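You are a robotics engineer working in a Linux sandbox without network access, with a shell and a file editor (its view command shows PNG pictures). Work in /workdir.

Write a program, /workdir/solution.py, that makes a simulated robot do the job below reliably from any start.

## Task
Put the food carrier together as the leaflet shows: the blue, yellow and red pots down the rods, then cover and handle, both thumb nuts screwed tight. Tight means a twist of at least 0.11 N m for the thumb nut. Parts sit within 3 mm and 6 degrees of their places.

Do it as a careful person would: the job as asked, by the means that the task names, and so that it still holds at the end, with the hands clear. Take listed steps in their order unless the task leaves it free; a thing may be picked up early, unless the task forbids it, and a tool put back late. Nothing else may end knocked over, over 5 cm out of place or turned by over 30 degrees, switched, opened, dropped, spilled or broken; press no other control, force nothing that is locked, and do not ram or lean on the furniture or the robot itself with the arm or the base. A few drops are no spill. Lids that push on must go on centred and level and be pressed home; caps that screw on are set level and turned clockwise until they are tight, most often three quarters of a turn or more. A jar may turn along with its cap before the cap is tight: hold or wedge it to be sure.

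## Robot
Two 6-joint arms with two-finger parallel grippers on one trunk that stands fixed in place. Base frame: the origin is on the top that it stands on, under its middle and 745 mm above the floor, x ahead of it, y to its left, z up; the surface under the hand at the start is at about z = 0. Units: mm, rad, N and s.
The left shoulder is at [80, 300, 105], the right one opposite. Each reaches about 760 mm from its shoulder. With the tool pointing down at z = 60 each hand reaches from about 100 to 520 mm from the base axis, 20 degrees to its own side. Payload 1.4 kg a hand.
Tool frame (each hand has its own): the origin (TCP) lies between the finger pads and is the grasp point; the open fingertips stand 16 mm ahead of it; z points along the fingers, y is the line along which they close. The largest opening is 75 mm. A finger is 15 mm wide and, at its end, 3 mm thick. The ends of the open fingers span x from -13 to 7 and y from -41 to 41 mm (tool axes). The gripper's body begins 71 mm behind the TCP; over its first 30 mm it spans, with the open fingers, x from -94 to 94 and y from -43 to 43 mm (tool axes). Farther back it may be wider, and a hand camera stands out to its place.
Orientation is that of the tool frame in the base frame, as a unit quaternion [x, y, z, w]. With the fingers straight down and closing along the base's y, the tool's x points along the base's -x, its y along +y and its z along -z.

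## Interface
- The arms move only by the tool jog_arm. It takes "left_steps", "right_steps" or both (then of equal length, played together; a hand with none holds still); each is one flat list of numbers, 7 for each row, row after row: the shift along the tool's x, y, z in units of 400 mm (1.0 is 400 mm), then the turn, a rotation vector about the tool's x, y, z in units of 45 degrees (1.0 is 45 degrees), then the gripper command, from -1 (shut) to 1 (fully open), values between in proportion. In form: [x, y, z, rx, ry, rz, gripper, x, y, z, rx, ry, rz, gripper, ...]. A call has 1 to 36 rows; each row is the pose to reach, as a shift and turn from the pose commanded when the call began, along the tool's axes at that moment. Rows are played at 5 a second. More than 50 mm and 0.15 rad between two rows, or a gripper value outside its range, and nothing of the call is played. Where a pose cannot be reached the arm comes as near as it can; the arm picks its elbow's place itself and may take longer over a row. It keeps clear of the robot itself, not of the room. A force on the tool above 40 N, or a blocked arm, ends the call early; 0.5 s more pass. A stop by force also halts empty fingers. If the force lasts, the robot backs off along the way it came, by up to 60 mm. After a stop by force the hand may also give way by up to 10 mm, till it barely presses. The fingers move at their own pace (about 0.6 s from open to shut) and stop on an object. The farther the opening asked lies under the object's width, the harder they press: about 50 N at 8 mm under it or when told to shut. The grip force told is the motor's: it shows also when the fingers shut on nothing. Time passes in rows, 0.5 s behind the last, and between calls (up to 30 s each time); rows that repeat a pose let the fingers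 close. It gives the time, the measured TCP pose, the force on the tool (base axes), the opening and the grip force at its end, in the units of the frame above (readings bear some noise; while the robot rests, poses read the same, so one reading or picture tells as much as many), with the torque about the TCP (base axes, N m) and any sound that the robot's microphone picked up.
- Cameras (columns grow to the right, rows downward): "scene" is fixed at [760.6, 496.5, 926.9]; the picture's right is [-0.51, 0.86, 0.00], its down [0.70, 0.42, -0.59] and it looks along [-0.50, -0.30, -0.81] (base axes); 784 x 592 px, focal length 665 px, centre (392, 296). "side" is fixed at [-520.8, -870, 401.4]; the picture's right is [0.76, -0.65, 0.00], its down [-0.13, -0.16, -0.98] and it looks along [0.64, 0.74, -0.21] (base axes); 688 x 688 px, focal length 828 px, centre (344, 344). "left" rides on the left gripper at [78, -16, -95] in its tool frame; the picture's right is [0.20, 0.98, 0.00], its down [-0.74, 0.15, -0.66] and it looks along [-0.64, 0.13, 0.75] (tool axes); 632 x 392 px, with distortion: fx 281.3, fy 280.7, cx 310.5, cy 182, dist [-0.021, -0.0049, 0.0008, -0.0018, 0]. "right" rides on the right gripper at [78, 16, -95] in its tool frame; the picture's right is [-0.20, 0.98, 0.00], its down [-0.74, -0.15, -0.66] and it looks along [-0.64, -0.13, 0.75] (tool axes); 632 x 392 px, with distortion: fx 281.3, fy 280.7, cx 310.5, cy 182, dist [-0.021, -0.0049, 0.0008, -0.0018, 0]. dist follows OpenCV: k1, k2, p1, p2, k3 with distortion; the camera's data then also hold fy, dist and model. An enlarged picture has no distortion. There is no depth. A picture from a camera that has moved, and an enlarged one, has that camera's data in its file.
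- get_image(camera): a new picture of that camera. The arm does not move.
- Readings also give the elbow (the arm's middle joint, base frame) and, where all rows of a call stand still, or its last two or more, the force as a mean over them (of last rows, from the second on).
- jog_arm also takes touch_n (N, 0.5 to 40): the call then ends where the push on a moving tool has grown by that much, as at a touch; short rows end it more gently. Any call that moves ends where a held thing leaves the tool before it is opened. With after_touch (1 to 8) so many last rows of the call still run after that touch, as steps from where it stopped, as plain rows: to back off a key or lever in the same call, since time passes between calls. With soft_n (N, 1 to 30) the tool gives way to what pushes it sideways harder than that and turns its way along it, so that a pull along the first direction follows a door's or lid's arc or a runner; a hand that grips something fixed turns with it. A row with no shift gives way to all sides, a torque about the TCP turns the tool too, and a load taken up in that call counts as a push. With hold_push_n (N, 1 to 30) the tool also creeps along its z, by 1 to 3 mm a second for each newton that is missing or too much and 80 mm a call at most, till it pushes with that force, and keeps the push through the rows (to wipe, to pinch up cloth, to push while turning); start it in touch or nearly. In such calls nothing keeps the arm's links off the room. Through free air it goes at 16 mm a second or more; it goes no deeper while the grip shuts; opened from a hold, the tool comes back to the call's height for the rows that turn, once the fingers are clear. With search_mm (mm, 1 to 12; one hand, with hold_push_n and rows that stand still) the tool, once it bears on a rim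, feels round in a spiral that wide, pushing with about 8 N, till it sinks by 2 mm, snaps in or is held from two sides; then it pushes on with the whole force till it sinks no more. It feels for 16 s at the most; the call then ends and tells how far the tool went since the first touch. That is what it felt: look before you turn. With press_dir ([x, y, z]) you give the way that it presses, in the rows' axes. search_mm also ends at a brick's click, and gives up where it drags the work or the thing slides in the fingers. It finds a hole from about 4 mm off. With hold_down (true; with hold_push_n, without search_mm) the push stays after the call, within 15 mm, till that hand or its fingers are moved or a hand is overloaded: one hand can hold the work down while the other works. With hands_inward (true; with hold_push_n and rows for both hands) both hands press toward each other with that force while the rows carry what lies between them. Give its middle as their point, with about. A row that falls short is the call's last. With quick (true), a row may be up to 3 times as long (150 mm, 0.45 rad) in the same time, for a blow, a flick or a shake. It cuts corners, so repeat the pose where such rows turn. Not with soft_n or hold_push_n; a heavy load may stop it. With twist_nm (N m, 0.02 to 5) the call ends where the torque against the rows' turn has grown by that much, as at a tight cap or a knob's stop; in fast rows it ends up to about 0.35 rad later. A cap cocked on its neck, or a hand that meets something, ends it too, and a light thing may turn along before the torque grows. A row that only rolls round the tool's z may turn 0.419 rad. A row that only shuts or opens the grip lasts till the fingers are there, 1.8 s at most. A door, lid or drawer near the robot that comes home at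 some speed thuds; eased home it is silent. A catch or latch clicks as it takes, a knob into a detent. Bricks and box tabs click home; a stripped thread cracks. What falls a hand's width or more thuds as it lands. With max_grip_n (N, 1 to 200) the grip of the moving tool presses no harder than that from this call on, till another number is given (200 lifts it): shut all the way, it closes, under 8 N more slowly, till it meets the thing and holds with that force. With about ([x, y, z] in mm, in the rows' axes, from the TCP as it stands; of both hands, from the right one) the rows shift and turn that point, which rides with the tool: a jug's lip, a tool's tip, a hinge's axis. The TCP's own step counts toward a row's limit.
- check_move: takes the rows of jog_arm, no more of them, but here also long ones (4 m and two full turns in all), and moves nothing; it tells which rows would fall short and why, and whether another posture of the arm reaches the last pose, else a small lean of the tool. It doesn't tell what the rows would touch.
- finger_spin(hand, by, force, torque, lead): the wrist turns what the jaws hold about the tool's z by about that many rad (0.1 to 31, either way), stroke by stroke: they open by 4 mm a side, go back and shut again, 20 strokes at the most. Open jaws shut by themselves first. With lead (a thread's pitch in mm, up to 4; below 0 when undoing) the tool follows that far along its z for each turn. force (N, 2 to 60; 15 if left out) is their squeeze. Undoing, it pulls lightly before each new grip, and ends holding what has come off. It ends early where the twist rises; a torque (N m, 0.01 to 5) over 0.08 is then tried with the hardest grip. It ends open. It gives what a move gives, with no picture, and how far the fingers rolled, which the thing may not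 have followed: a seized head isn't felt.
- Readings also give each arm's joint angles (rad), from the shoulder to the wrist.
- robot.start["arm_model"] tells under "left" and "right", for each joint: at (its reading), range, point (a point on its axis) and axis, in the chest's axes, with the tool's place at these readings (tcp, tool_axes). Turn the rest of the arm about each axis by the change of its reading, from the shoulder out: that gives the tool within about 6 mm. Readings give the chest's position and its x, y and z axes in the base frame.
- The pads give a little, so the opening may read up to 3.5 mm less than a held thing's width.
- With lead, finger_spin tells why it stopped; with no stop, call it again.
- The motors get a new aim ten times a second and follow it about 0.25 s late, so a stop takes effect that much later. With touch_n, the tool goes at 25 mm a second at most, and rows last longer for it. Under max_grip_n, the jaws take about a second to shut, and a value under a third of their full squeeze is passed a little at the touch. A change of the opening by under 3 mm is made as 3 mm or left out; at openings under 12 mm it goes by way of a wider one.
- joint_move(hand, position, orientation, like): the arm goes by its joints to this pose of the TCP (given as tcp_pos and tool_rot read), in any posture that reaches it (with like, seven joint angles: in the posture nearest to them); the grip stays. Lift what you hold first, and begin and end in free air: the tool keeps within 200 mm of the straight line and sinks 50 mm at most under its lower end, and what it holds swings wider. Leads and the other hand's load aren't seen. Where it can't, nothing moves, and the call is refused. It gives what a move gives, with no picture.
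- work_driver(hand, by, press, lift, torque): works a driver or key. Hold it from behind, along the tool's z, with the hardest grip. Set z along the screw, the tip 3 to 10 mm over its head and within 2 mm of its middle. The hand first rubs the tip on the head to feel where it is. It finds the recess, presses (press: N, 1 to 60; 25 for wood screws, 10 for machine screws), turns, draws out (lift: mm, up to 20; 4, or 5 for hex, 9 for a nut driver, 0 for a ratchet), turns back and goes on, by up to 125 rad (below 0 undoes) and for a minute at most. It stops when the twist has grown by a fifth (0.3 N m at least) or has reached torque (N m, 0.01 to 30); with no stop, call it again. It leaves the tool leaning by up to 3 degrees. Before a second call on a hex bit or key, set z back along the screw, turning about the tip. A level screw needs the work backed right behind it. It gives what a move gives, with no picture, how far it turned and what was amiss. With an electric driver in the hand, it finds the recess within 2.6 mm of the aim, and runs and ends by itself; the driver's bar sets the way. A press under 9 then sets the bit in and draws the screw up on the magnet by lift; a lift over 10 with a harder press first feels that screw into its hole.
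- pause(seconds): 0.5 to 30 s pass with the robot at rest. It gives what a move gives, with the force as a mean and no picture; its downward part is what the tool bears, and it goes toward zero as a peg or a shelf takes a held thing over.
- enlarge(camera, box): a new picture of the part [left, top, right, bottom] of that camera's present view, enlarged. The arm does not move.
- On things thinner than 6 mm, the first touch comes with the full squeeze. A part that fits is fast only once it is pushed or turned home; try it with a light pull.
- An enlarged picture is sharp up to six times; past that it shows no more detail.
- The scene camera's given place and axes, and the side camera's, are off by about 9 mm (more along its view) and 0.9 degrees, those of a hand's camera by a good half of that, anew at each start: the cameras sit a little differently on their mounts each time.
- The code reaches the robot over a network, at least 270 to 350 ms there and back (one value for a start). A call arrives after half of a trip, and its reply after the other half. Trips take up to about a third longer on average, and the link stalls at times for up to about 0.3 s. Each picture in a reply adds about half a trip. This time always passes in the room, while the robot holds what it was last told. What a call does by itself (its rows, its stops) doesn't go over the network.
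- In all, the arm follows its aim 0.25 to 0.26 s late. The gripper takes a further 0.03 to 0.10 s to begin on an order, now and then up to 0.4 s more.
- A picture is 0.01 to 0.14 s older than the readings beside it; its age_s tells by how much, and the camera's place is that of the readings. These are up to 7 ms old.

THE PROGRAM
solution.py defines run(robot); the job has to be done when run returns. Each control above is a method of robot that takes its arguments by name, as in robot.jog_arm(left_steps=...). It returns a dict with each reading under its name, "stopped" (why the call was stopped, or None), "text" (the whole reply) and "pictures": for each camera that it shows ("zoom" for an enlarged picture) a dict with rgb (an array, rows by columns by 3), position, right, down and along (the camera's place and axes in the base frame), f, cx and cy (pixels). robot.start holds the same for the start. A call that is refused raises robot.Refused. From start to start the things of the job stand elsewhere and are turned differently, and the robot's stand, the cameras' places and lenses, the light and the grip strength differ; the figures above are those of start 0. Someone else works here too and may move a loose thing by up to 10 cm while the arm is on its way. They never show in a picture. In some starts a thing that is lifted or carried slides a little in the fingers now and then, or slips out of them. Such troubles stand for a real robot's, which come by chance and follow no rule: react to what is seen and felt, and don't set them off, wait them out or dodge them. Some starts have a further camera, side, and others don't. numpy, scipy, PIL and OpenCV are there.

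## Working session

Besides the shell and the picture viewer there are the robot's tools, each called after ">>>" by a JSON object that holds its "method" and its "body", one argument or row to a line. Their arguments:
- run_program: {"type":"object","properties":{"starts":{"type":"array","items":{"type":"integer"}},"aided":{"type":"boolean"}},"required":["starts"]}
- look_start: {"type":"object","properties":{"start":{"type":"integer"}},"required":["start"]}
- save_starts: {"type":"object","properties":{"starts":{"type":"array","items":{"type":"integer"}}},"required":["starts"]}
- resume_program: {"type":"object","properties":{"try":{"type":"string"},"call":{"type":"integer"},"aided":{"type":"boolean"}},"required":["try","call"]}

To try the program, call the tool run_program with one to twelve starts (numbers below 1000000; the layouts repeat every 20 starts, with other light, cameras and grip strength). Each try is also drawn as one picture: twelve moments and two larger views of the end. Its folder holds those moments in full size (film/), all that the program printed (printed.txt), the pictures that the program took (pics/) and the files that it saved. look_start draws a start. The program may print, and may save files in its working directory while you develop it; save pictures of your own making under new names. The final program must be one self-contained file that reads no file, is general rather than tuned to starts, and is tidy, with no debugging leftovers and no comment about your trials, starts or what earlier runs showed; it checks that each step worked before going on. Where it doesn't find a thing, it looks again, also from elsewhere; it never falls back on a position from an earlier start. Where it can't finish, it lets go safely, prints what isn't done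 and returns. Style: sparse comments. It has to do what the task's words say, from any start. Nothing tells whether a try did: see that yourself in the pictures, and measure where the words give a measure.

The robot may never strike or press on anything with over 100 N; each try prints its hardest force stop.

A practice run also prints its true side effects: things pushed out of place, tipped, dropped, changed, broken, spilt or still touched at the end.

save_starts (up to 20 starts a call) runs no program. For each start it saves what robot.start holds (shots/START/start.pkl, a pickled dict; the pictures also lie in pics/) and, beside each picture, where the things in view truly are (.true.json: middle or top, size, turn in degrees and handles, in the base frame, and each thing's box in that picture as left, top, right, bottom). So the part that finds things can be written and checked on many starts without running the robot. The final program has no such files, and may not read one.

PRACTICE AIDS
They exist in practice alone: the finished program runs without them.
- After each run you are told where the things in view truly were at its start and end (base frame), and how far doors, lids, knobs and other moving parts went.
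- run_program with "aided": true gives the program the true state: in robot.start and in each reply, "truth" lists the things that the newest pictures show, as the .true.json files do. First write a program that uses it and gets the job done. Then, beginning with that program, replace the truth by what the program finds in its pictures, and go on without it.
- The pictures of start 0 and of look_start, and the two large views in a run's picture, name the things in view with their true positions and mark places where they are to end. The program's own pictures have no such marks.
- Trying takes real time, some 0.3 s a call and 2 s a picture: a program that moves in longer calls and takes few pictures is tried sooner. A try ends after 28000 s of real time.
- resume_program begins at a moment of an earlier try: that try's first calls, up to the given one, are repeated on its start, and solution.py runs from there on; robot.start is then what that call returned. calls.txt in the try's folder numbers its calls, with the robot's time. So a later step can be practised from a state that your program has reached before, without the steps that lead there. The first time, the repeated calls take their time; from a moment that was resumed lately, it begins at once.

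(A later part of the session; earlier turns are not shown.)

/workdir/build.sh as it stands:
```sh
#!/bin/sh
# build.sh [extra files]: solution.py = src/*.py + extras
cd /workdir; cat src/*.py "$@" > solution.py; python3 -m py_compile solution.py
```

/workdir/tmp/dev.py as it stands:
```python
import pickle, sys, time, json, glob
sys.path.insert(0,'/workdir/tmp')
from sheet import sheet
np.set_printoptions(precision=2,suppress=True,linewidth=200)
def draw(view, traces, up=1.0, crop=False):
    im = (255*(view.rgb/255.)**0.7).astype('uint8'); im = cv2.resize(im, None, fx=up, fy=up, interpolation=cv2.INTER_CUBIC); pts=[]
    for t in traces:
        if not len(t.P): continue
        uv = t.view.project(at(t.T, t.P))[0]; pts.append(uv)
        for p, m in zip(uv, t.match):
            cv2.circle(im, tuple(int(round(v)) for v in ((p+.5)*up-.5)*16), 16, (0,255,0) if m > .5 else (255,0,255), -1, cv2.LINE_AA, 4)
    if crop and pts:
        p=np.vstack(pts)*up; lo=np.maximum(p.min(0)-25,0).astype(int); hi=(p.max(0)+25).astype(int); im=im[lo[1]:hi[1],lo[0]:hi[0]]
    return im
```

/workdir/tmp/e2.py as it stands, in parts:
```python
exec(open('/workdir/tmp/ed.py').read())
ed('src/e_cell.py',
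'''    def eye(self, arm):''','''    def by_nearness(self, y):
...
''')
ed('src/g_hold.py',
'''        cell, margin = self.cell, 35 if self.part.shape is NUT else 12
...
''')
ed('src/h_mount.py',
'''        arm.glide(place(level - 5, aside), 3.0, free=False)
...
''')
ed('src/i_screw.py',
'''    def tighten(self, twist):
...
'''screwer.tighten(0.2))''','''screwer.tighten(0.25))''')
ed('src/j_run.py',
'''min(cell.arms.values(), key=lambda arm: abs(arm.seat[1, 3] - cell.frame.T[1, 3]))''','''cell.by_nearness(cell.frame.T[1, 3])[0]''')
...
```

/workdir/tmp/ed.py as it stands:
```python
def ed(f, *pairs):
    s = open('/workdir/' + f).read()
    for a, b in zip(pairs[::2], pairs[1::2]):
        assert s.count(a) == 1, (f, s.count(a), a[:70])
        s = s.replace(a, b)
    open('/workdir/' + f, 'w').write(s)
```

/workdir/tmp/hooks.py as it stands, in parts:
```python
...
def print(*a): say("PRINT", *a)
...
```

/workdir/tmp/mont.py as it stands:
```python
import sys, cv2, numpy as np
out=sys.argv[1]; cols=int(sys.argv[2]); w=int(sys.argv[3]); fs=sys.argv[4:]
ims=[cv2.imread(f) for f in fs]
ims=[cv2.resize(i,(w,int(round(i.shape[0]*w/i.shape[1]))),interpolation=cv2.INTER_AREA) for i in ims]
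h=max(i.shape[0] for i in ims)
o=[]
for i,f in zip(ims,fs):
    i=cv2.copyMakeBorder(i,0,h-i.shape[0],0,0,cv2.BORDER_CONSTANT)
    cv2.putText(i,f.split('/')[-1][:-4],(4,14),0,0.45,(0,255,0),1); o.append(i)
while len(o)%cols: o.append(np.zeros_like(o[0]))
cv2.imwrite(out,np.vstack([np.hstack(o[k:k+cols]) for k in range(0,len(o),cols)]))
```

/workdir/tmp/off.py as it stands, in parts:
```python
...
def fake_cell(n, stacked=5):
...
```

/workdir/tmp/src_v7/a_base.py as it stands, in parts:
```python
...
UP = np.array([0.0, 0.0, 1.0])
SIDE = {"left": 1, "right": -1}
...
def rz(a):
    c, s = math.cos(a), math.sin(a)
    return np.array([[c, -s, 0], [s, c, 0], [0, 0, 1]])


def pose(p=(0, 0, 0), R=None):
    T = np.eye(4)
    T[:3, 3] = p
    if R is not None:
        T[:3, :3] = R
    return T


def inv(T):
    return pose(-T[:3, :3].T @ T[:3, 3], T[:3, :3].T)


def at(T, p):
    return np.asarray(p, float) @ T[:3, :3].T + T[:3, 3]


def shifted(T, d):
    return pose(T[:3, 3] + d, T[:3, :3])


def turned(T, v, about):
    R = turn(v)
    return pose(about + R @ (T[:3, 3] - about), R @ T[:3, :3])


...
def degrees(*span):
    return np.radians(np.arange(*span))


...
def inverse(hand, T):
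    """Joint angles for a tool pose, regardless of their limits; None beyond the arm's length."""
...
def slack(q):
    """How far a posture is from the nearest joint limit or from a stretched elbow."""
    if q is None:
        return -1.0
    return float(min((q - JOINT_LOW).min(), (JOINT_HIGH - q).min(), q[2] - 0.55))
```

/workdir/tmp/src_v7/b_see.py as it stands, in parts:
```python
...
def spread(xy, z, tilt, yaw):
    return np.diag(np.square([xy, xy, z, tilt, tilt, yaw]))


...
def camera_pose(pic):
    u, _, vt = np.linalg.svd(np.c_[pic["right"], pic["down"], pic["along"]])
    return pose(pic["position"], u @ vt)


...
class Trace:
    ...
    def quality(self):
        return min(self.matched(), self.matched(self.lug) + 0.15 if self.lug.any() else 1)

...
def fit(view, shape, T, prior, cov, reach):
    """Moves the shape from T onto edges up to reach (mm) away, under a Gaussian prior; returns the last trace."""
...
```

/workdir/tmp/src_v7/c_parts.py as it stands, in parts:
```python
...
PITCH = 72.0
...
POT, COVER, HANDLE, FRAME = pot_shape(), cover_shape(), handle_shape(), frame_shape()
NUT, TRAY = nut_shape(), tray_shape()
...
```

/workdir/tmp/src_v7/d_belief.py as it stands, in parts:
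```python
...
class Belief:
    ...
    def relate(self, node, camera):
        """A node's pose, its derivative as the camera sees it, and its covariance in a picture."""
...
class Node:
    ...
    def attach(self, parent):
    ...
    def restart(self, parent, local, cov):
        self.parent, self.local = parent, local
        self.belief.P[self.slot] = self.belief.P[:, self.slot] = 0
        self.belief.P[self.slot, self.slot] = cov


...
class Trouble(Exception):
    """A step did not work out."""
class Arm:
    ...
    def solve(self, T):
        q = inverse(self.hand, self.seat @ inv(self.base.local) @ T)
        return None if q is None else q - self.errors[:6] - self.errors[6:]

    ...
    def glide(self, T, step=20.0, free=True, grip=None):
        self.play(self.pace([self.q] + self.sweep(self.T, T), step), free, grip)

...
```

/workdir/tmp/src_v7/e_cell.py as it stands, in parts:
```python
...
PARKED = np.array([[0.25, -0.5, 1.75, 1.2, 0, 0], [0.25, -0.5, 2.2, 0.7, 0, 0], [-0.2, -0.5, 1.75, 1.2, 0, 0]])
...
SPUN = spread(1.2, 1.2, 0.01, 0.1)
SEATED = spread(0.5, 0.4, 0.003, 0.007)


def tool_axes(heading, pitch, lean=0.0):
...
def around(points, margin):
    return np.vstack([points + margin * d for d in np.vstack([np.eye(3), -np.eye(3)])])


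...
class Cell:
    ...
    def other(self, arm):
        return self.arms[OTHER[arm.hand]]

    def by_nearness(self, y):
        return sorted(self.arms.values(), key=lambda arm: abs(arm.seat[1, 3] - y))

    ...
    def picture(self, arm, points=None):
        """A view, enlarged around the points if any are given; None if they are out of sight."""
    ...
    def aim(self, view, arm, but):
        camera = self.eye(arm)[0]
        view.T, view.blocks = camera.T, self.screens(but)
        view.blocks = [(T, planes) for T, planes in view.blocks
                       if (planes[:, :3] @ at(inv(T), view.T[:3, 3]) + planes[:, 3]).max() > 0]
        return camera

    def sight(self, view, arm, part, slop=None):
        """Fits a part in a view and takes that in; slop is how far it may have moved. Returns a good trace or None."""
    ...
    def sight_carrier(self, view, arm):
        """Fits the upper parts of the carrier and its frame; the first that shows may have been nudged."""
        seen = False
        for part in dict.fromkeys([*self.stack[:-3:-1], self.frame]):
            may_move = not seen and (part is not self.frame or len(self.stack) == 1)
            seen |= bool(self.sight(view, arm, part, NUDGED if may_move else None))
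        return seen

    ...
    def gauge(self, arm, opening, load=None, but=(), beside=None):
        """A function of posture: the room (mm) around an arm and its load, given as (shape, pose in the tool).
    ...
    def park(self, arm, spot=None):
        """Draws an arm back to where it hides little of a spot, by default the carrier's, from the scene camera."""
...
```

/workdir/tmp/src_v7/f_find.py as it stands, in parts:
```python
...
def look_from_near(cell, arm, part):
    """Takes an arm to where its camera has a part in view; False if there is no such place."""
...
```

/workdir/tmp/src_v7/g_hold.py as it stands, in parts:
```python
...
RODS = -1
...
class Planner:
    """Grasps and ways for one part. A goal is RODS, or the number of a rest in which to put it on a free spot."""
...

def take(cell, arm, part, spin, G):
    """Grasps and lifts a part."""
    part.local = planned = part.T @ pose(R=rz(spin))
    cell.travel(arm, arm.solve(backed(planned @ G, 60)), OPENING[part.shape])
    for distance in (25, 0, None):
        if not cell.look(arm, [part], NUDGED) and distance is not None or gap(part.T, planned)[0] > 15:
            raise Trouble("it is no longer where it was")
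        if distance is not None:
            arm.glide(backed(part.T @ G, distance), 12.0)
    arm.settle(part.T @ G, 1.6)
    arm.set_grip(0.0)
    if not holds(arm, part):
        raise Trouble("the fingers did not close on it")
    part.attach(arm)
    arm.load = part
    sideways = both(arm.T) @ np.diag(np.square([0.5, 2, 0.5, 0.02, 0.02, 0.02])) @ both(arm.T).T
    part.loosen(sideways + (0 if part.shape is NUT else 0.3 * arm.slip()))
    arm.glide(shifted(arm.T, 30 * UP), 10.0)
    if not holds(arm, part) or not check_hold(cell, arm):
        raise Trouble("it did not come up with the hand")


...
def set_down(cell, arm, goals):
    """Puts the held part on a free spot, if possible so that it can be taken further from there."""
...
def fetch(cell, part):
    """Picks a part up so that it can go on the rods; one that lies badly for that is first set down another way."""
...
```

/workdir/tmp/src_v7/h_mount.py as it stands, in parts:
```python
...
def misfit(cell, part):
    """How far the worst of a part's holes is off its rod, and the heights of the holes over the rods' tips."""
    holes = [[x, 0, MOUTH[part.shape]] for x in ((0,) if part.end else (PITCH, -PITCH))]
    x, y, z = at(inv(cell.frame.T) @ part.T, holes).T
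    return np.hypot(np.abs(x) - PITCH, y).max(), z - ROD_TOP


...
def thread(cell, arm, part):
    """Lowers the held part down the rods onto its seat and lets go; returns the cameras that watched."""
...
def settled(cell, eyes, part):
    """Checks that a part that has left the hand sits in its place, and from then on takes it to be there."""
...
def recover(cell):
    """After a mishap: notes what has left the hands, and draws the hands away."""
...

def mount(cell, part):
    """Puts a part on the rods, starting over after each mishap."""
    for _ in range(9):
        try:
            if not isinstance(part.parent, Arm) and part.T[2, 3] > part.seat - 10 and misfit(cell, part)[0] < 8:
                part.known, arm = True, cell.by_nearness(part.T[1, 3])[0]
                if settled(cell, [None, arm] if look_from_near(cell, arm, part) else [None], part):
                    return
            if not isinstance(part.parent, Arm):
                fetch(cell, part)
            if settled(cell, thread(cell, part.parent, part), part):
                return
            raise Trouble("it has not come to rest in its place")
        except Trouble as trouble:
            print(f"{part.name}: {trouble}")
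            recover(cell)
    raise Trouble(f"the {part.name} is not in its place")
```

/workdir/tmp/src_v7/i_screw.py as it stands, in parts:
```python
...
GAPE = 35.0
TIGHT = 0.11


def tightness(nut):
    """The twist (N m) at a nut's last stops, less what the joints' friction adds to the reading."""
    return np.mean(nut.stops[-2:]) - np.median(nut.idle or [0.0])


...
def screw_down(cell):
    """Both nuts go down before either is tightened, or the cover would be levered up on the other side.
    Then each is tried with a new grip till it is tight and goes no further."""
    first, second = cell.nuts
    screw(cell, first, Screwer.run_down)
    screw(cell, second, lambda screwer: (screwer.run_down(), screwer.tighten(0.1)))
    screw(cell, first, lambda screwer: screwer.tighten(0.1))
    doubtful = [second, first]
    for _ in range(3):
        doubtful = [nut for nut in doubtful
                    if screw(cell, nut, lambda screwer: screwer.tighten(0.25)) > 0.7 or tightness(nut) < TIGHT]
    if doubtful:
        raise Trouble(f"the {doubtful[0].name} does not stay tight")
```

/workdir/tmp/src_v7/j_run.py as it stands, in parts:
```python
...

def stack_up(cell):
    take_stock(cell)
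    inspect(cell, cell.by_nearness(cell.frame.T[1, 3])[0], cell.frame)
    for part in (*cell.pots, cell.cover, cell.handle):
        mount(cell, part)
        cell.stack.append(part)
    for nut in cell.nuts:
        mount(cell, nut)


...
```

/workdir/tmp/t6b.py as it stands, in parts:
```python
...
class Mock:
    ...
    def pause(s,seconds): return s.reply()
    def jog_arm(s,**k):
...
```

View /workdir/tmp/a.png

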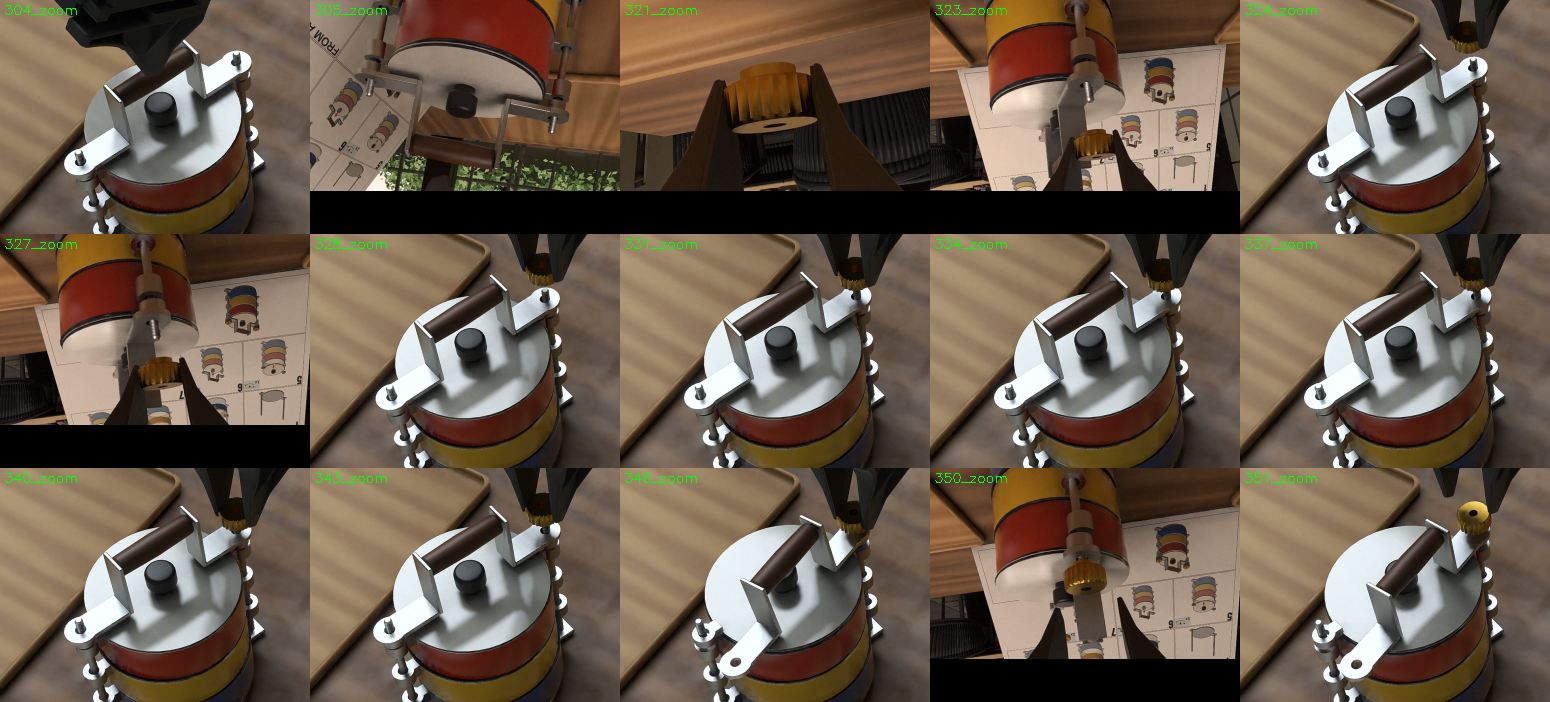

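```bash
cd /workdir && python3 - <<'E'
exec(open('/workdir/tmp/off.py').read())
for n in (314,316,320,321,323,327,330,333,336,339,342,345,350):
    j=json.load(open(f'runs/033_start210/pics/{n}_zoom.json'))
    C=camera_pose(j)
    j0=json.load(open('runs/033_start210/pics/000_right.json')) if n==314 else j0
    st=pickle.load(open('shots/10/start.pkl','rb'))
    T0=pose(st['right_tcp_pos'],Rotation.from_quat(st['right_tool_rot']).as_matrix()); M=inv(T0)@camera_pose(st['pictures']['right'])
    T=C@inv(M); print(n,T[:3,3].round(1),'z axis',T[:3,2].round(2),'y axis',T[:3,1].round(2), np.degrees(inverse('right',T)).round(1))
E
rm -f tmp/a.png; python3 tmp/mont.py tmp/a.png 2 760 runs/033_start210/pics/{342,345,343,346}_zoom.png
```

```text
314 [ 434.8 -224.6   38.5] z axis [ 0.62 -0.11 -0.78] y axis [0.24 0.97 0.05] [ 15.4   5.8 124.3  13.8  15.6  25. ]
316 [ 450.7 -228.1   21.1] z axis [ 0.62 -0.11 -0.78] y axis [0.23 0.97 0.05] [ 14.   10.6 123.2   9.7  14.5  23.8]
320 [ 450.  -228.    48.8] z axis [ 0.62 -0.11 -0.78] y axis [0.23 0.97 0.05] [ 14.1   7.7 119.7  16.3  14.6  23.6]
321 [ 450.  -228.    48.9] z axis [ 0.62 -0.11 -0.78] y axis [0.23 0.97 0.05] [ 14.1   7.7 119.7  16.3  14.6  23.6]
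323 [323.5  94.  192. ] z axis [ 0.61  0.14 -0.78] y axis [-0.15  0.99  0.06] [62.3 29.4 55.9 67.3 28.2 47.7]
327 [319.7  94.6 186.1] z axis [ 0.6   0.08 -0.8 ] y axis [-0.07  1.    0.05] [62.8 32.6 51.3 72.6 29.4 53.7]
330 [321.6  93.9 178.4] z axis [ 0.59  0.08 -0.81] y axis [-0.06  1.    0.05] [62.4 32.5 53.1 71.3 28.9 53.7]
333 [321.7  92.9 176.1] z axis [ 0.59  0.08 -0.8 ] y axis [-0.06  1.    0.05] [62.5 31.6 55.2 69.9 29.4 53.9]
336 [320.1  93.1 176.3] z axis [ 0.59  0.08 -0.8 ] y axis [-0.07  1.    0.05] [62.6 31.7 54.8 70.3 29.1 53.7]
339 [322.9  96.8 174.4] z axis [ 0.6   0.08 -0.8 ] y axis [-0.06  1.    0.06] [62.6 32.4 54.5 69.7 29.5 54.3]
342 [321.2  93.9 176.5] z axis [ 0.59  0.08 -0.8 ] y axis [-0.06  1.    0.05] [62.6 32.  54.3 70.5 29.4 54.3]
345 [321.   94.2 166.7] z axis [ 0.6   0.07 -0.8 ] y axis [-0.05  1.    0.06] [62.7 31.3 57.8 67.9 29.7 54.8]
350 [322.3  92.6 190.3] z axis [ 0.6   0.07 -0.8 ] y axis [-0.04  1.    0.06] [62.5 33.5 48.6 74.9 29.8 54.9]
```

View /workdir/tmp/a.png

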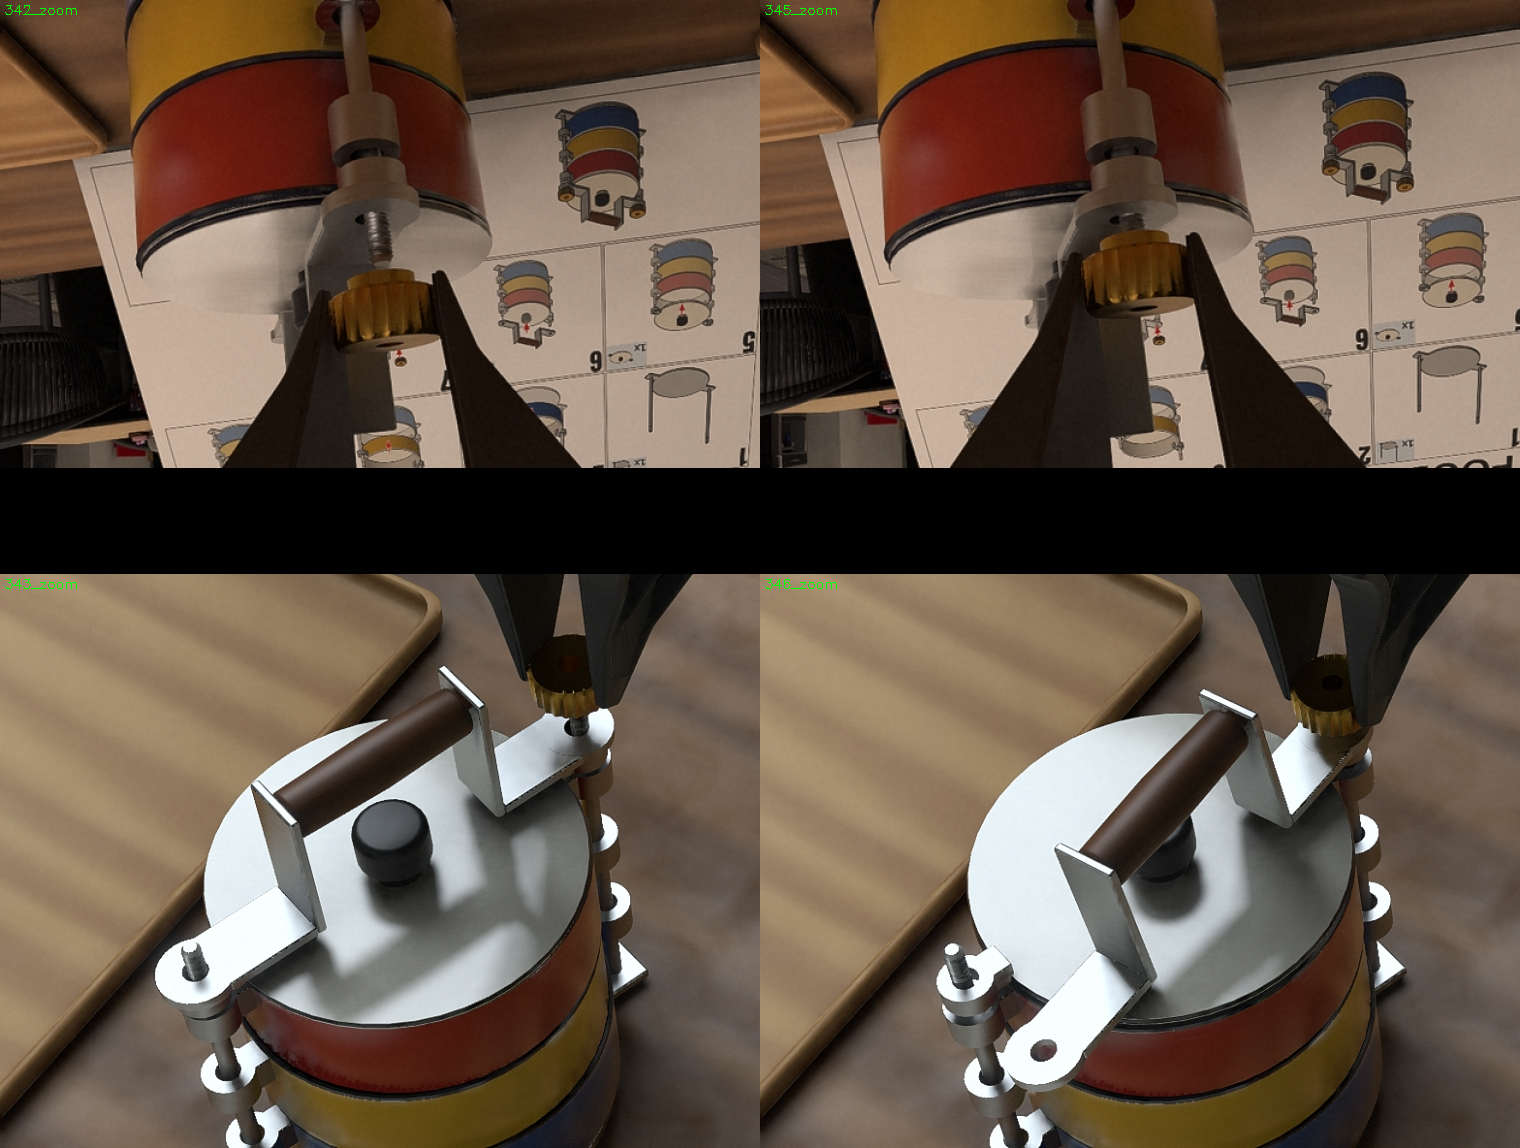

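```bash
cd /workdir; cat > solution.py <<'E'
import numpy as np
from scipy.spatial.transform import Rotation
def show(r, tag):
    t = [(x["name"].split()[-1], x["centre"], x.get("yaw"), x.get("tilt")) for x in r.get("truth", []) if any(k in x["name"] for k in ("frame", "carrying", "nut", "enamel cover"))]
    print(tag, r["right_tcp_pos"], "F", r["right_wrist_force"], "M", r["right_torque"], [l for l in r["text"].split("\n") if "sound" in l or "heard" in l], " ".join("%s %s y%s t%s;" % (n, ",".join("%g" % v for v in c), y, ti) for n, c, y, ti in t if c[2] > 60))
def run(robot):
    r = robot.pause(seconds=0.5)
    R = Rotation.from_quat(r["right_tool_rot"]).as_matrix()
    for k in range(16):
        d = R.T @ [0, 0, -1.0] / 400
        r = robot.jog_arm(right_steps=[*map(float, d), 0, 0, 0, -1] * 2)
        r["truth"] = robot.get_image(camera="scene")["truth"]
        show(r, k)
    for k in range(6):
        d = R.T @ [0, 0, 4.0] / 400
        r = robot.jog_arm(right_steps=[*map(float, d), 0, 0, 0, -1] * 2)
        r["truth"] = robot.get_image(camera="scene")["truth"]
        show(r, "up%d" % k)
E
```

```text
(no output)
```

>>> {"method": "resume_program", "body": {
  "try": "033_start210",
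  "call": 302,
  "aided": true
}}

```text
start 210: the program ran to its end; ended at 516 s after 45 calls; force stops 0; side effects: tiffin nut1 is still touched; picture: runs/034_start210/film.png
truly, at the start (base frame, mm): carrier frame middle [390.0, 73.0, 76.0], turned -19.0 degrees; blue enamel pot middle [320.0, -133.0, 27.0], turned 0.0 degrees; yellow enamel pot middle [320.0, 537.0, 27.0], turned 0.0 degrees; red enamel pot middle [301.0, 380.0, 27.0], turned 13.0 degrees; enamel cover middle [320.0, -283.0, 20.0], turned 0.0 degrees; carrying handle middle [455.0, 462.0, 32.0], turned -90.0 degrees; thumb nut middle [452.0, -148.0, 13.0], turned -90.0 degrees; thumb nut middle [452.0, -228.0, 13.0], turned -90.0 degrees; cover tray middle [355.0, -208.0, 6.0], turned -90.0 degrees; pot tray middle [355.0, 462.0, 6.0], turned -90.0 degrees; food carrier leaflet middle [605.0, 127.0, 133.0], turned -90.0 degrees; pane tray middle [200.0, -203.0, -149.0], turned -90.0 degrees
truly, at the end (base frame, mm): carrier frame middle [390.0, 73.0, 76.0], turned -18.0 degrees; blue enamel pot middle [389.0, 72.0, 28.0], turned -18.0 degrees; yellow enamel pot middle [390.0, 72.0, 68.0], turned -18.0 degrees; red enamel pot middle [389.0, 72.0, 108.0], turned -18.0 degrees; enamel cover middle [391.0, 73.0, 138.0], turned -18.0 degrees; carrying handle middle [391.0, 72.0, 164.0], turned 162.0 degrees; thumb nut middle [452.0, -148.0, 13.0], turned -90.0 degrees; thumb nut middle [321.0, 95.0, 179.0], turned -64.0 degrees; pot tray middle [355.0, 462.0, 6.0], turned -90.0 degrees; food carrier leaflet middle [605.0, 127.0, 133.0], turned -90.0 degrees; cover tray middle [355.0, -208.0, 6.0], turned -90.0 degrees; balcony door left sash middle [289.0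, 741.0, 362.0], slid to 0.0 (shut 0.0, open 600.0)
truly, parts that move: balcony door left sash slides from 0 (shut) to 600 (open) mm: 0 at the start, 0 to 0 on the way, 0 at the end
94.6, 166.2] F [2.4, 4.4, 2.2] M [0.02, 0.07, -0.09] [] frame 390,73,76 y-19.0 t0; cover 391,73,138 y-19.0 t0; handle 391,72,164 y162.0 t0; nut 322,96,155 y-69.0 t0;
9 [316.4, 94.6, 166.2] F [1.8, 4.1, 2.3] M [-0.03, 0.04, -0.09] [] frame 390,73,76 y-19.0 t0; cover 391,73,138 y-19.0 t0; handle 391,72,164 y162.0 t0; nut 322,96,155 y-69.0 t0;
10 [316.4, 94.5, 166.2] F [1.7, 5.9, 3.2] M [-0.04, 0.05, -0.14] [] frame 390,73,76 y-19.0 t0; cover 391,73,138 y-19.0 t0; handle 391,72,164 y162.0 t0; nut 322,96,155 y-69.0 t0;
11 [316.5, 94.4, 166.1] F [0.8, 5.0, 2.7] M [-0.1, 0.04, -0.22] [] frame 390,73,76 y-19.0 t0; cover 391,73,138 y-18.0 t0; handle 391,72,164 y162.0 t0; nut 322,96,155 y-68.0 t0;
12 [316.5, 94.3, 166.1] F [1.6, 4.8, 2.4] M [-0.07, -0.01, -0.23] [] frame 390,73,76 y-19.0 t0; cover 391,73,138 y-18.0 t0; handle 391,72,164 y162.0 t0; nut 322,96,155 y-68.0 t0;
13 [316.1, 94.5, 166.1] F [0.9, 4.7, 3.2] M [-0.05, 0.02, -0.22] [] frame 390,73,76 y-19.0 t0; cover 391,73,138 y-18.0 t0; handle 391,72,164 y162.0 t0; nut 322,96,155 y-68.0 t0;
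14 [316.2, 94.2, 166.0] F [0.8, 3.6, 3.8] M [-0.28, 0.01, -0.24] [] frame 390,73,76 y-18.0 t0; cover 391,73,138 y-18.0 t0; handle 391,72,164 y162.0 t0; nut 322,95,155 y-68.0 t0;
15 [316.3, 93.7, 166.0] F [0.2, 5.4, 3.7] M [-0.29, 0.04, -0.33] [] frame 390,73,76 y-18.0 t0; cover 391,73,138 y-18.0 t0; handle 391,72,164 y162.0 t0; nut 322,95,155 y-68.0 t0;
up0 [315.9, 93.8, 166.1] F [-0.6, 0.0, -2.3] M [-0.1, -0.01, -0.21] [] frame 390,73,76 y-18.0 t0; cover 391,73,138 y-18.0 t0; handle 391,72,164 y162.0 t0; nut 322,95,155 y-68.0 t0;
up1 [315.9, 93.6, 166.1] F [-1.4, -4.2, -4.6] M [0.07, -0.01, -0.02] [] frame 390,73,76 y-18.0 t0; cover 391,73,138 y-18.0 t0; handle 391,72,164 y162.0 t0; nut 321,95,155 y-64.0 t0;
up2 [315.9, 93.8, 175.5] F [-1.0, -3.7, -2.5] M [0.07, -0.05, -0.04] [] frame 390,73,76 y-18.0 t0; cover 391,73,138 y-18.0 t0; handle 391,72,164 y162.0 t0; nut 321,95,164 y-64.0 t1;
up3 [315.4, 92.7, 181.8] F [-1.6, -3.8, -3.2] M [0.05, 0.0, -0.01] [] frame 390,73,76 y-18.0 t0; cover 391,73,138 y-18.0 t0; handle 391,72,164 y162.0 t0; nut 321,94,171 y-64.0 t1;
up4 [315.6, 92.7, 187.2] F [-3.0, -5.3, -3.5] M [0.07, -0.01, -0.05] [] frame 390,73,76 y-18.0 t0; cover 391,73,138 y-18.0 t0; handle 391,72,164 y162.0 t0; nut 321,94,176 y-64.0 t1;
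up5 [316.4, 92.5, 190.3] F [-2.0, -4.8, -3.5] M [0.05, -0.02, -0.01] [] frame 390,73,76 y-18.0 t0; cover 391,73,138 y-18.0 t0; handle 391,72,164 y162.0 t0; nut 321,95,179 y-64.0 t1;
```

```bash
cd /workdir && head -10 runs/034_start210/printed.txt | cut -c1-220; cat > solution.py <<'E'
import numpy as np
from scipy.spatial.transform import Rotation
def show(r, tag):
    t = [(x["name"].split()[-1], x["centre"], x.get("yaw"), x.get("tilt")) for x in r.get("truth", []) if any(k in x["name"] for k in ("frame", "carrying", "nut", "enamel cover"))]
    print(tag, r["right_tcp_pos"], "F", r["right_wrist_force"], "M", r["right_torque"], [l for l in r["text"].split("\n") if "sound" in l or "heard" in l], " ".join("%s %s y%s t%s;" % (n, ",".join("%g" % v for v in c), y, ti) for n, c, y, ti in t if c[2] > 60))
def run(robot):
    print(robot.start["text"][:900])
    show(robot.start, "start")
    r = robot.pause(seconds=0.5)
    r["truth"] = robot.get_image(camera="scene")["truth"]
    show(r, "pause")
E
```

```text
0 [316.3, 94.4, 176.1] F [0.2, 1.1, -1.4] M [0.01, 0.05, 0.01] [] frame 390,73,76 y-19.0 t0; cover 391,73,138 y-19.0 t0; handle 391,72,164 y161.0 t0; nut 322,96,165 y-73.0 t1;
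1 [316.5, 93.7, 174.9] F [1.7, 3.5, 0.6] M [-0.02, -0.01, -0.02] [] frame 390,73,76 y-19.0 t0; cover 391,73,138 y-19.0 t0; handle 391,72,164 y161.0 t0; nut 322,95,164 y-73.0 t2;
2 [316.5, 93.7, 174.8] F [1.1, 3.0, 0.7] M [-0.01, 0.03, 0.0] [] frame 390,73,76 y-19.0 t0; cover 391,73,138 y-19.0 t0; handle 391,72,164 y161.0 t0; nut 322,95,163 y-73.0 t2;
3 [316.1, 93.3, 172.9] F [0.7, 3.3, 1.1] M [-0.05, 0.07, 0.03] [] frame 390,73,76 y-19.0 t0; cover 391,73,138 y-19.0 t0; handle 391,72,164 y161.0 t0; nut 322,95,161 y-73.0 t2;
4 [316.1, 93.2, 172.9] F [1.3, 2.8, 2.0] M [-0.06, 0.05, 0.02] [] frame 390,73,76 y-19.0 t0; cover 391,73,138 y-19.0 t0; handle 391,72,164 y161.0 t0; nut 321,95,161 y-73.0 t2;
5 [316.4, 93.7, 169.8] F [1.4, 4.7, 1.8] M [-0.1, 0.05, 0.01] [] frame 390,73,76 y-19.0 t0; cover 391,73,138 y-19.0 t0; handle 391,72,164 y161.0 t0; nut 322,95,158 y-73.0 t2;
6 [316.4, 93.7, 169.8] F [1.9, 4.3, 2.2] M [-0.09, 0.02, 0.02] [] frame 390,73,76 y-19.0 t0; cover 391,73,138 y-19.0 t0; handle 391,72,164 y161.0 t0; nut 322,95,158 y-73.0 t2;
7 [316.4, 94.8, 167.3] F [1.3, 4.0, 1.5] M [-0.08, 0.02, 0.01] [] frame 390,73,76 y-19.0 t0; cover 391,73,138 y-19.0 t0; handle 390,72,164 y161.0 t0; nut 322,96,156 y-72.0 t1;
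8 [316.4, 94.6, 166.2] F [2.4, 4.4, 2.2] M [0.02, 0.07, -0.09] [] frame 390,73,76 y-19.0 t0; cover 391,73,138 y-19.0 t0; handle 391,72,164 y162.0 t0; nut 322,96,155 y-69.0 t0;
9 [316.4, 94.6, 166.2] F [1.8, 4.1, 2.3] M [-0.03, 0.04, -0.09] [] frame 390,73,76 y-19.0 t0; cover 391,73,138 y-19.0 t0; handle 391,72,164 y162.0 t0; nut 322,96,155 y-69.0 t0;
```

>>> {"method": "resume_program", "body": {
  "try": "033_start210",
  "call": 303,
  "aided": true
}}

```text
start 210: the program ran to its end; ended at 481 s after 2 calls; force stops 0; side effects: tiffin nut1 is still touched; picture: runs/035_start210/film.png
truly, at the start (base frame, mm): carrier frame middle [390.0, 73.0, 76.0], turned -19.0 degrees; blue enamel pot middle [320.0, -133.0, 27.0], turned 0.0 degrees; yellow enamel pot middle [320.0, 537.0, 27.0], turned 0.0 degrees; red enamel pot middle [301.0, 380.0, 27.0], turned 13.0 degrees; enamel cover middle [320.0, -283.0, 20.0], turned 0.0 degrees; carrying handle middle [455.0, 462.0, 32.0], turned -90.0 degrees; thumb nut middle [452.0, -148.0, 13.0], turned -90.0 degrees; thumb nut middle [452.0, -228.0, 13.0], turned -90.0 degrees; cover tray middle [355.0, -208.0, 6.0], turned -90.0 degrees; pot tray middle [355.0, 462.0, 6.0], turned -90.0 degrees; food carrier leaflet middle [605.0, 127.0, 133.0], turned -90.0 degrees; pane tray middle [200.0, -203.0, -149.0], turned -90.0 degrees
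truly, at the end (base frame, mm): carrier frame middle [390.0, 73.0, 76.0], turned -18.0 degrees; blue enamel pot middle [390.0, 73.0, 28.0], turned -19.0 degrees; yellow enamel pot middle [391.0, 73.0, 68.0], turned -18.0 degrees; red enamel pot middle [390.0, 74.0, 108.0], turned -18.0 degrees; enamel cover middle [389.0, 73.0, 138.0], turned -18.0 degrees; carrying handle middle [396.0, 92.0, 161.0], turned 177.0 degrees; thumb nut middle [452.0, -148.0, 13.0], turned -90.0 degrees; thumb nut middle [322.0, 95.0, 155.0], turned -68.0 degrees; pot tray middle [355.0, 462.0, 6.0], turned -90.0 degrees; food carrier leaflet middle [605.0, 127.0, 133.0], turned -90.0 degrees; cover tray middle [355.0, -208.0, 6.0], turned -90.0 degrees; balcony door left sash middle [289.0, 741.0, 362.0], slid to 0.0 (shut 0.0, open 600.0)
truly, parts that move: balcony door left sash slides from 0 (shut) to 600 (open) mm: 0 at the start, 0 to 0 on the way, 0 at the end
time_s: 479.2
left_tcp_pos: [278.4, 355.2, 258.8]
left_tool_rot: [-0.117, 0.933, 0.041, 0.339]
left_wrist_force: [0.0, -0.4, -0.3]
left_torque: [-0.02, 0.0, -0.01]
left_finger_gap: 27.9
left_grasp_force: 0.0
left_joint angles: [-0.251, -0.506, 0.0, 1.751, 1.201, 1.566, -0.002]
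left_elbow: [-44.1, 272.9, 336.0]
right_tcp_pos: [316.1, 95.0, 166.1]
right_tool_rot: [-0.016, 0.949, 0.033, 0.313]
right_wrist_force: [0.5, 0.3, -0.5]
right_torque: [0.06, 0.02, -0.11]
right_finger_gap: 23.9
right_grasp_force: 50.5
right_joint angles: [1.105, 0.541, 0.0, 1.019, 1.187, 2.091, 0.963]
right_elbow: [130.1, -161.1, 330.9]
right joints allow a turn about the tool's z of: [1.047, -3.142]
chest position: [0.0, -0.1, 105.0]
chest axes: [[1.0, 0.0, 0.0], [0.0, 1.0, 0.0], [0.0, 0.0, 1.0]]
start [316.1, 95.0, 166.1] F [0.5, 0.3, -0.5] M [0.06, 0.02, -0.11] [] frame 390,73,76 y-19.0 t0; cover 391,73,138 y-19.0 t0; handle 391,72,164 y162.0 t0; nut 322,96,155 y-68.0 t0;
pause [315.9, 94.1, 166.2] F [0.9, 3.6, 1.7] M [-0.06, 0.0, -0.12] [] frame 390,73,76 y-18.0 t0; cover 389,73,138 y-18.0 t0; handle 396,92,161 y177.0 t3; nut 322,95,155 y-68.0 t0;
```

```bash
cd /workdir && python3 - <<'E'
import sys; sys.path.insert(0,'tmp')
from ed import ed
ed('src/e_cell.py', '''SEATED = spread(0.5, 0.4, 0.003, 0.007)
''', '''SEATED = spread(0.5, 0.4, 0.003, 0.007)
SWUNG = spread(1.5, 2.5, 0.04, 0.03)
''')
ed('src/g_hold.py',
'''def take(cell, arm, part, spin, G):
    """Grasps and lifts a part."""''', '''def take(cell, arm, part, spin, G, undo=0.0):
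    """Grasps a part, turns it anticlockwise by undo if it has to come off a thread, and lifts it."""''',
'''    arm.glide(shifted(arm.T, 30 * UP), 10.0)
''', '''    if undo:
        arm.glide(turned(arm.T, undo * UP, part.T[:3, 3]), 6.0, free=False)
    arm.glide(shifted(arm.T, 30 * UP), 10.0)
''')
s=open('src/h_mount.py').read()
i=s.index('def mount(cell, part):')
s=s[:i]+'''def persistent(tries, failure):
    """Makes a step with a part start over after each mishap."""
    def decorate(step):
        def repeated(cell, part):
            for _ in range(tries):
                try:
                    return step(cell, part)
                except Trouble as trouble:
                    print(f"{part.name}: {trouble}")
                    recover(cell)
            raise Trouble(f"the {part.name} {failure}")
        return repeated
    return decorate


def left_on_rods(cell, part):
    return not isinstance(part.parent, Arm) and part.T[2, 3] > part.seat - 10 and misfit(cell, part)[0] < 8


def settled_from_near(cell, part):
    part.known, arm = True, cell.by_nearness(part.T[1, 3])[0]
    return settled(cell, [None, arm] if look_from_near(cell, arm, part) else [None], part)


@persistent(9, "is not in its place")
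def mount(cell, part):
    if left_on_rods(cell, part) and settled_from_near(cell, part):
        return
    if not isinstance(part.parent, Arm):
        fetch(cell, part)
    if not settled(cell, thread(cell, part.parent, part), part):
        raise Trouble("it has not come to rest in its place")


@persistent(4, "does not come off again")
def unmount(cell, nut):
    """Takes a nut that has only been set on its rod off again and puts it by."""
    if nut.known and left_on_rods(cell, nut):
        nut.attach(None)
        step = Planner(cell, nut).step(nut.T, cell.arms.values(), [0])
        if not step:
            raise Trouble("there is no way to hold it")
        cell.park(cell.other(step[1]))
        take(cell, step[1], nut, *step[2:], undo=0.2)
    if isinstance(nut.parent, Arm):
        set_down(cell, nut.parent, range(len(NUT.rests)))


@persistent(3, "cannot be checked")
def stayed(cell, handle):
    """Whether the handle is still on both rods. If it has swung round one of them, notes where it lies."""
    for arm in cell.arms.values():
        cell.park(arm)
    view = cell.picture(None, around(at(cell.frame.T, [[0, 0, handle.seat]]), 130))
    cell.sight_carrier(view, None)
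    camera = cell.aim(view, None, [handle])

    def match(local):
        handle.restart(cell.frame, local, SWUNG)
        T, _, cov = cell.belief.relate(handle, camera)
        return fit(view, HANDLE, T, T, cov, 4.0).quality()

    swings = [turned(pose([0, 0, handle.seat - 1]), angle * UP, np.array([end * PITCH, 0, 0]))
              for end in (1, -1) for angle in degrees(-45, 46, 3)]
    handle.restart(cell.frame, max(swings, key=match), SWUNG)
    if cell.sight(view, None, handle) and misfit(cell, handle)[0] > 8:
        handle.attach(None)
        handle.known, handle.fallen = True, False
        return False
    return settled(cell, [None], handle) or settled_from_near(cell, handle)
'''
open('src/h_mount.py','w').write(s)
ed('src/j_run.py', '''    for part in (*cell.pots, cell.cover, cell.handle):
        mount(cell, part)
        cell.stack.append(part)
    for nut in cell.nuts:
        mount(cell, nut)
''', '''    for part in (*cell.pots, cell.cover):
        mount(cell, part)
        cell.stack.append(part)


def top_off(cell):
    """Puts on handle and nuts. If the handle leaves a rod meanwhile, the nuts come off again."""
    def add(nut):
        cell.stack.append(cell.handle)
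        mount(cell, nut)
        return stayed(cell, cell.stack.pop())

    for _ in range(3):
        mount(cell, cell.handle)
        if all(map(add, cell.nuts)):
            cell.stack.append(cell.handle)
            return
        print("handle: it has left its place")
        for nut in cell.nuts:
            unmount(cell, nut)
    raise Trouble("the handle does not stay on the rods")
''', '''        stack_up(cell)
''', '''        stack_up(cell)
        top_off(cell)
''')
ed('src/i_screw.py', '''TIGHT = 0.11
''', '''TIGHT = 0.11
TWIST_NOISE = 0.04
''', '''> 0.7 or tightness(nut) < TIGHT]''', '''> 0.7 or tightness(nut) < TIGHT + TWIST_NOISE]''')
E
./build.sh; cat > tmp/t11.py <<'E'
exec(open('/workdir/tmp/off.py').read())
import time
for n in range(20):
    out=[]
    for ang in (-16,12):
        cell=fake_cell(n,4); h=cell.handle; nut=cell.nuts[0]
        h.restart(None, cell.frame.T@turned(pose([0,0,h.seat-2]), math.radians(ang)*UP, np.array([PITCH,0,0])), SWUNG)
        nut.restart(None, cell.frame.T@pose([PITCH,0,nut.seat]), SWUNG)
        for a in cell.arms.values(): a.q=PARKED[0]*[SIDE[a.hand],1,1,1,1,1]
        t=time.time()
        s=Planner(cell,nut).step(nut.T,cell.arms.values(),[0]); ok=''
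        if s:
            T=nut.T@pose(R=rz(s[2]))@s[3]; T2=turned(T,0.2*UP,nut.T[:3,3])
            ok='%.2f/%.0f'%(min(slack(s[1].solve(T2)),slack(s[1].solve(shifted(T2,30*UP)))), cell.gauge(s[1],24,but=[nut],beside=[])(s[1].solve(T2)))
        nut.local=pose([260,-100,0])
        s2=Planner(cell,h).step(h.T,cell.arms.values(),range(RODS,2))
        out.append('nut %s %s handle %s %.1fs'%(s and s[1].hand,ok,s2 and (s2[0],s2[1].hand),time.time()-t))
    print(n,' | '.join(out))
E
python3 tmp/t11.py
```

```text
0 nut left 0.48/9 handle (-1, 'left') 0.5s | nut left 0.48/9 handle (-1, 'left') 0.5s
1 nut right 0.55/9 handle (-1, 'left') 0.4s | nut left 0.45/4 handle (-1, 'left') 0.4s
2 nut left 0.45/9 handle (-1, 'left') 0.6s | nut left 0.45/9 handle (-1, 'left') 0.5s
3 nut left 0.67/9 handle (-1, 'left') 0.4s | nut left 0.57/9 handle (-1, 'left') 0.4s
4 nut left 0.40/9 handle (-1, 'left') 0.4s | nut right 0.75/9 handle (-1, 'left') 0.4s
5 nut left 0.34/5 handle (-1, 'left') 0.4s | nut left 0.32/5 handle (-1, 'left') 0.4s
6 nut left 0.57/9 handle (-1, 'left') 0.4s | nut left 0.46/9 handle (-1, 'left') 0.4s
7 nut right 0.66/9 handle (-1, 'left') 0.5s | nut right 0.55/9 handle (-1, 'left') 0.5s
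8 nut right 0.55/9 handle (-1, 'right') 0.5s | nut right 0.59/9 handle (-1, 'left') 0.5s
9 nut left 0.48/9 handle (-1, 'left') 0.4s | nut left 0.48/9 handle (-1, 'left') 0.5s
10 nut left 0.52/1 handle (-1, 'left') 0.4s | nut left 0.44/5 handle (-1, 'left') 0.3s
11 nut left 0.58/9 handle (-1, 'left') 0.4s | nut left 0.47/9 handle (-1, 'left') 0.4s
12 nut right 0.77/9 handle (-1, 'left') 0.5s | nut right 0.73/9 handle (-1, 'left') 0.5s
13 nut right 0.76/9 handle (-1, 'left') 0.4s | nut right 0.59/9 handle (-1, 'left') 0.4s
14 nut right 0.81/9 handle (-1, 'left') 0.5s | nut right 0.77/9 handle (-1, 'left') 0.5s
15 nut left 0.58/9 handle (-1, 'left') 0.5s | nut left 0.50/9 handle (-1, 'left') 0.4s
16 nut right 0.59/9 handle (-1, 'left') 0.3s | nut left 0.44/4 handle (-1, 'left') 0.4s
17 nut left 0.62/9 handle (-1, 'left') 0.4s | nut left 0.55/9 handle (-1, 'left') 0.3s
18 nut right 0.81/9 handle (-1, 'left') 0.3s | nut left 0.45/4 handle (-1, 'left') 0.4s
19 nut left 0.63/9 handle (-1, 'left') 0.4s | nut left 0.63/9 handle (-1, 'left') 0.4s
```

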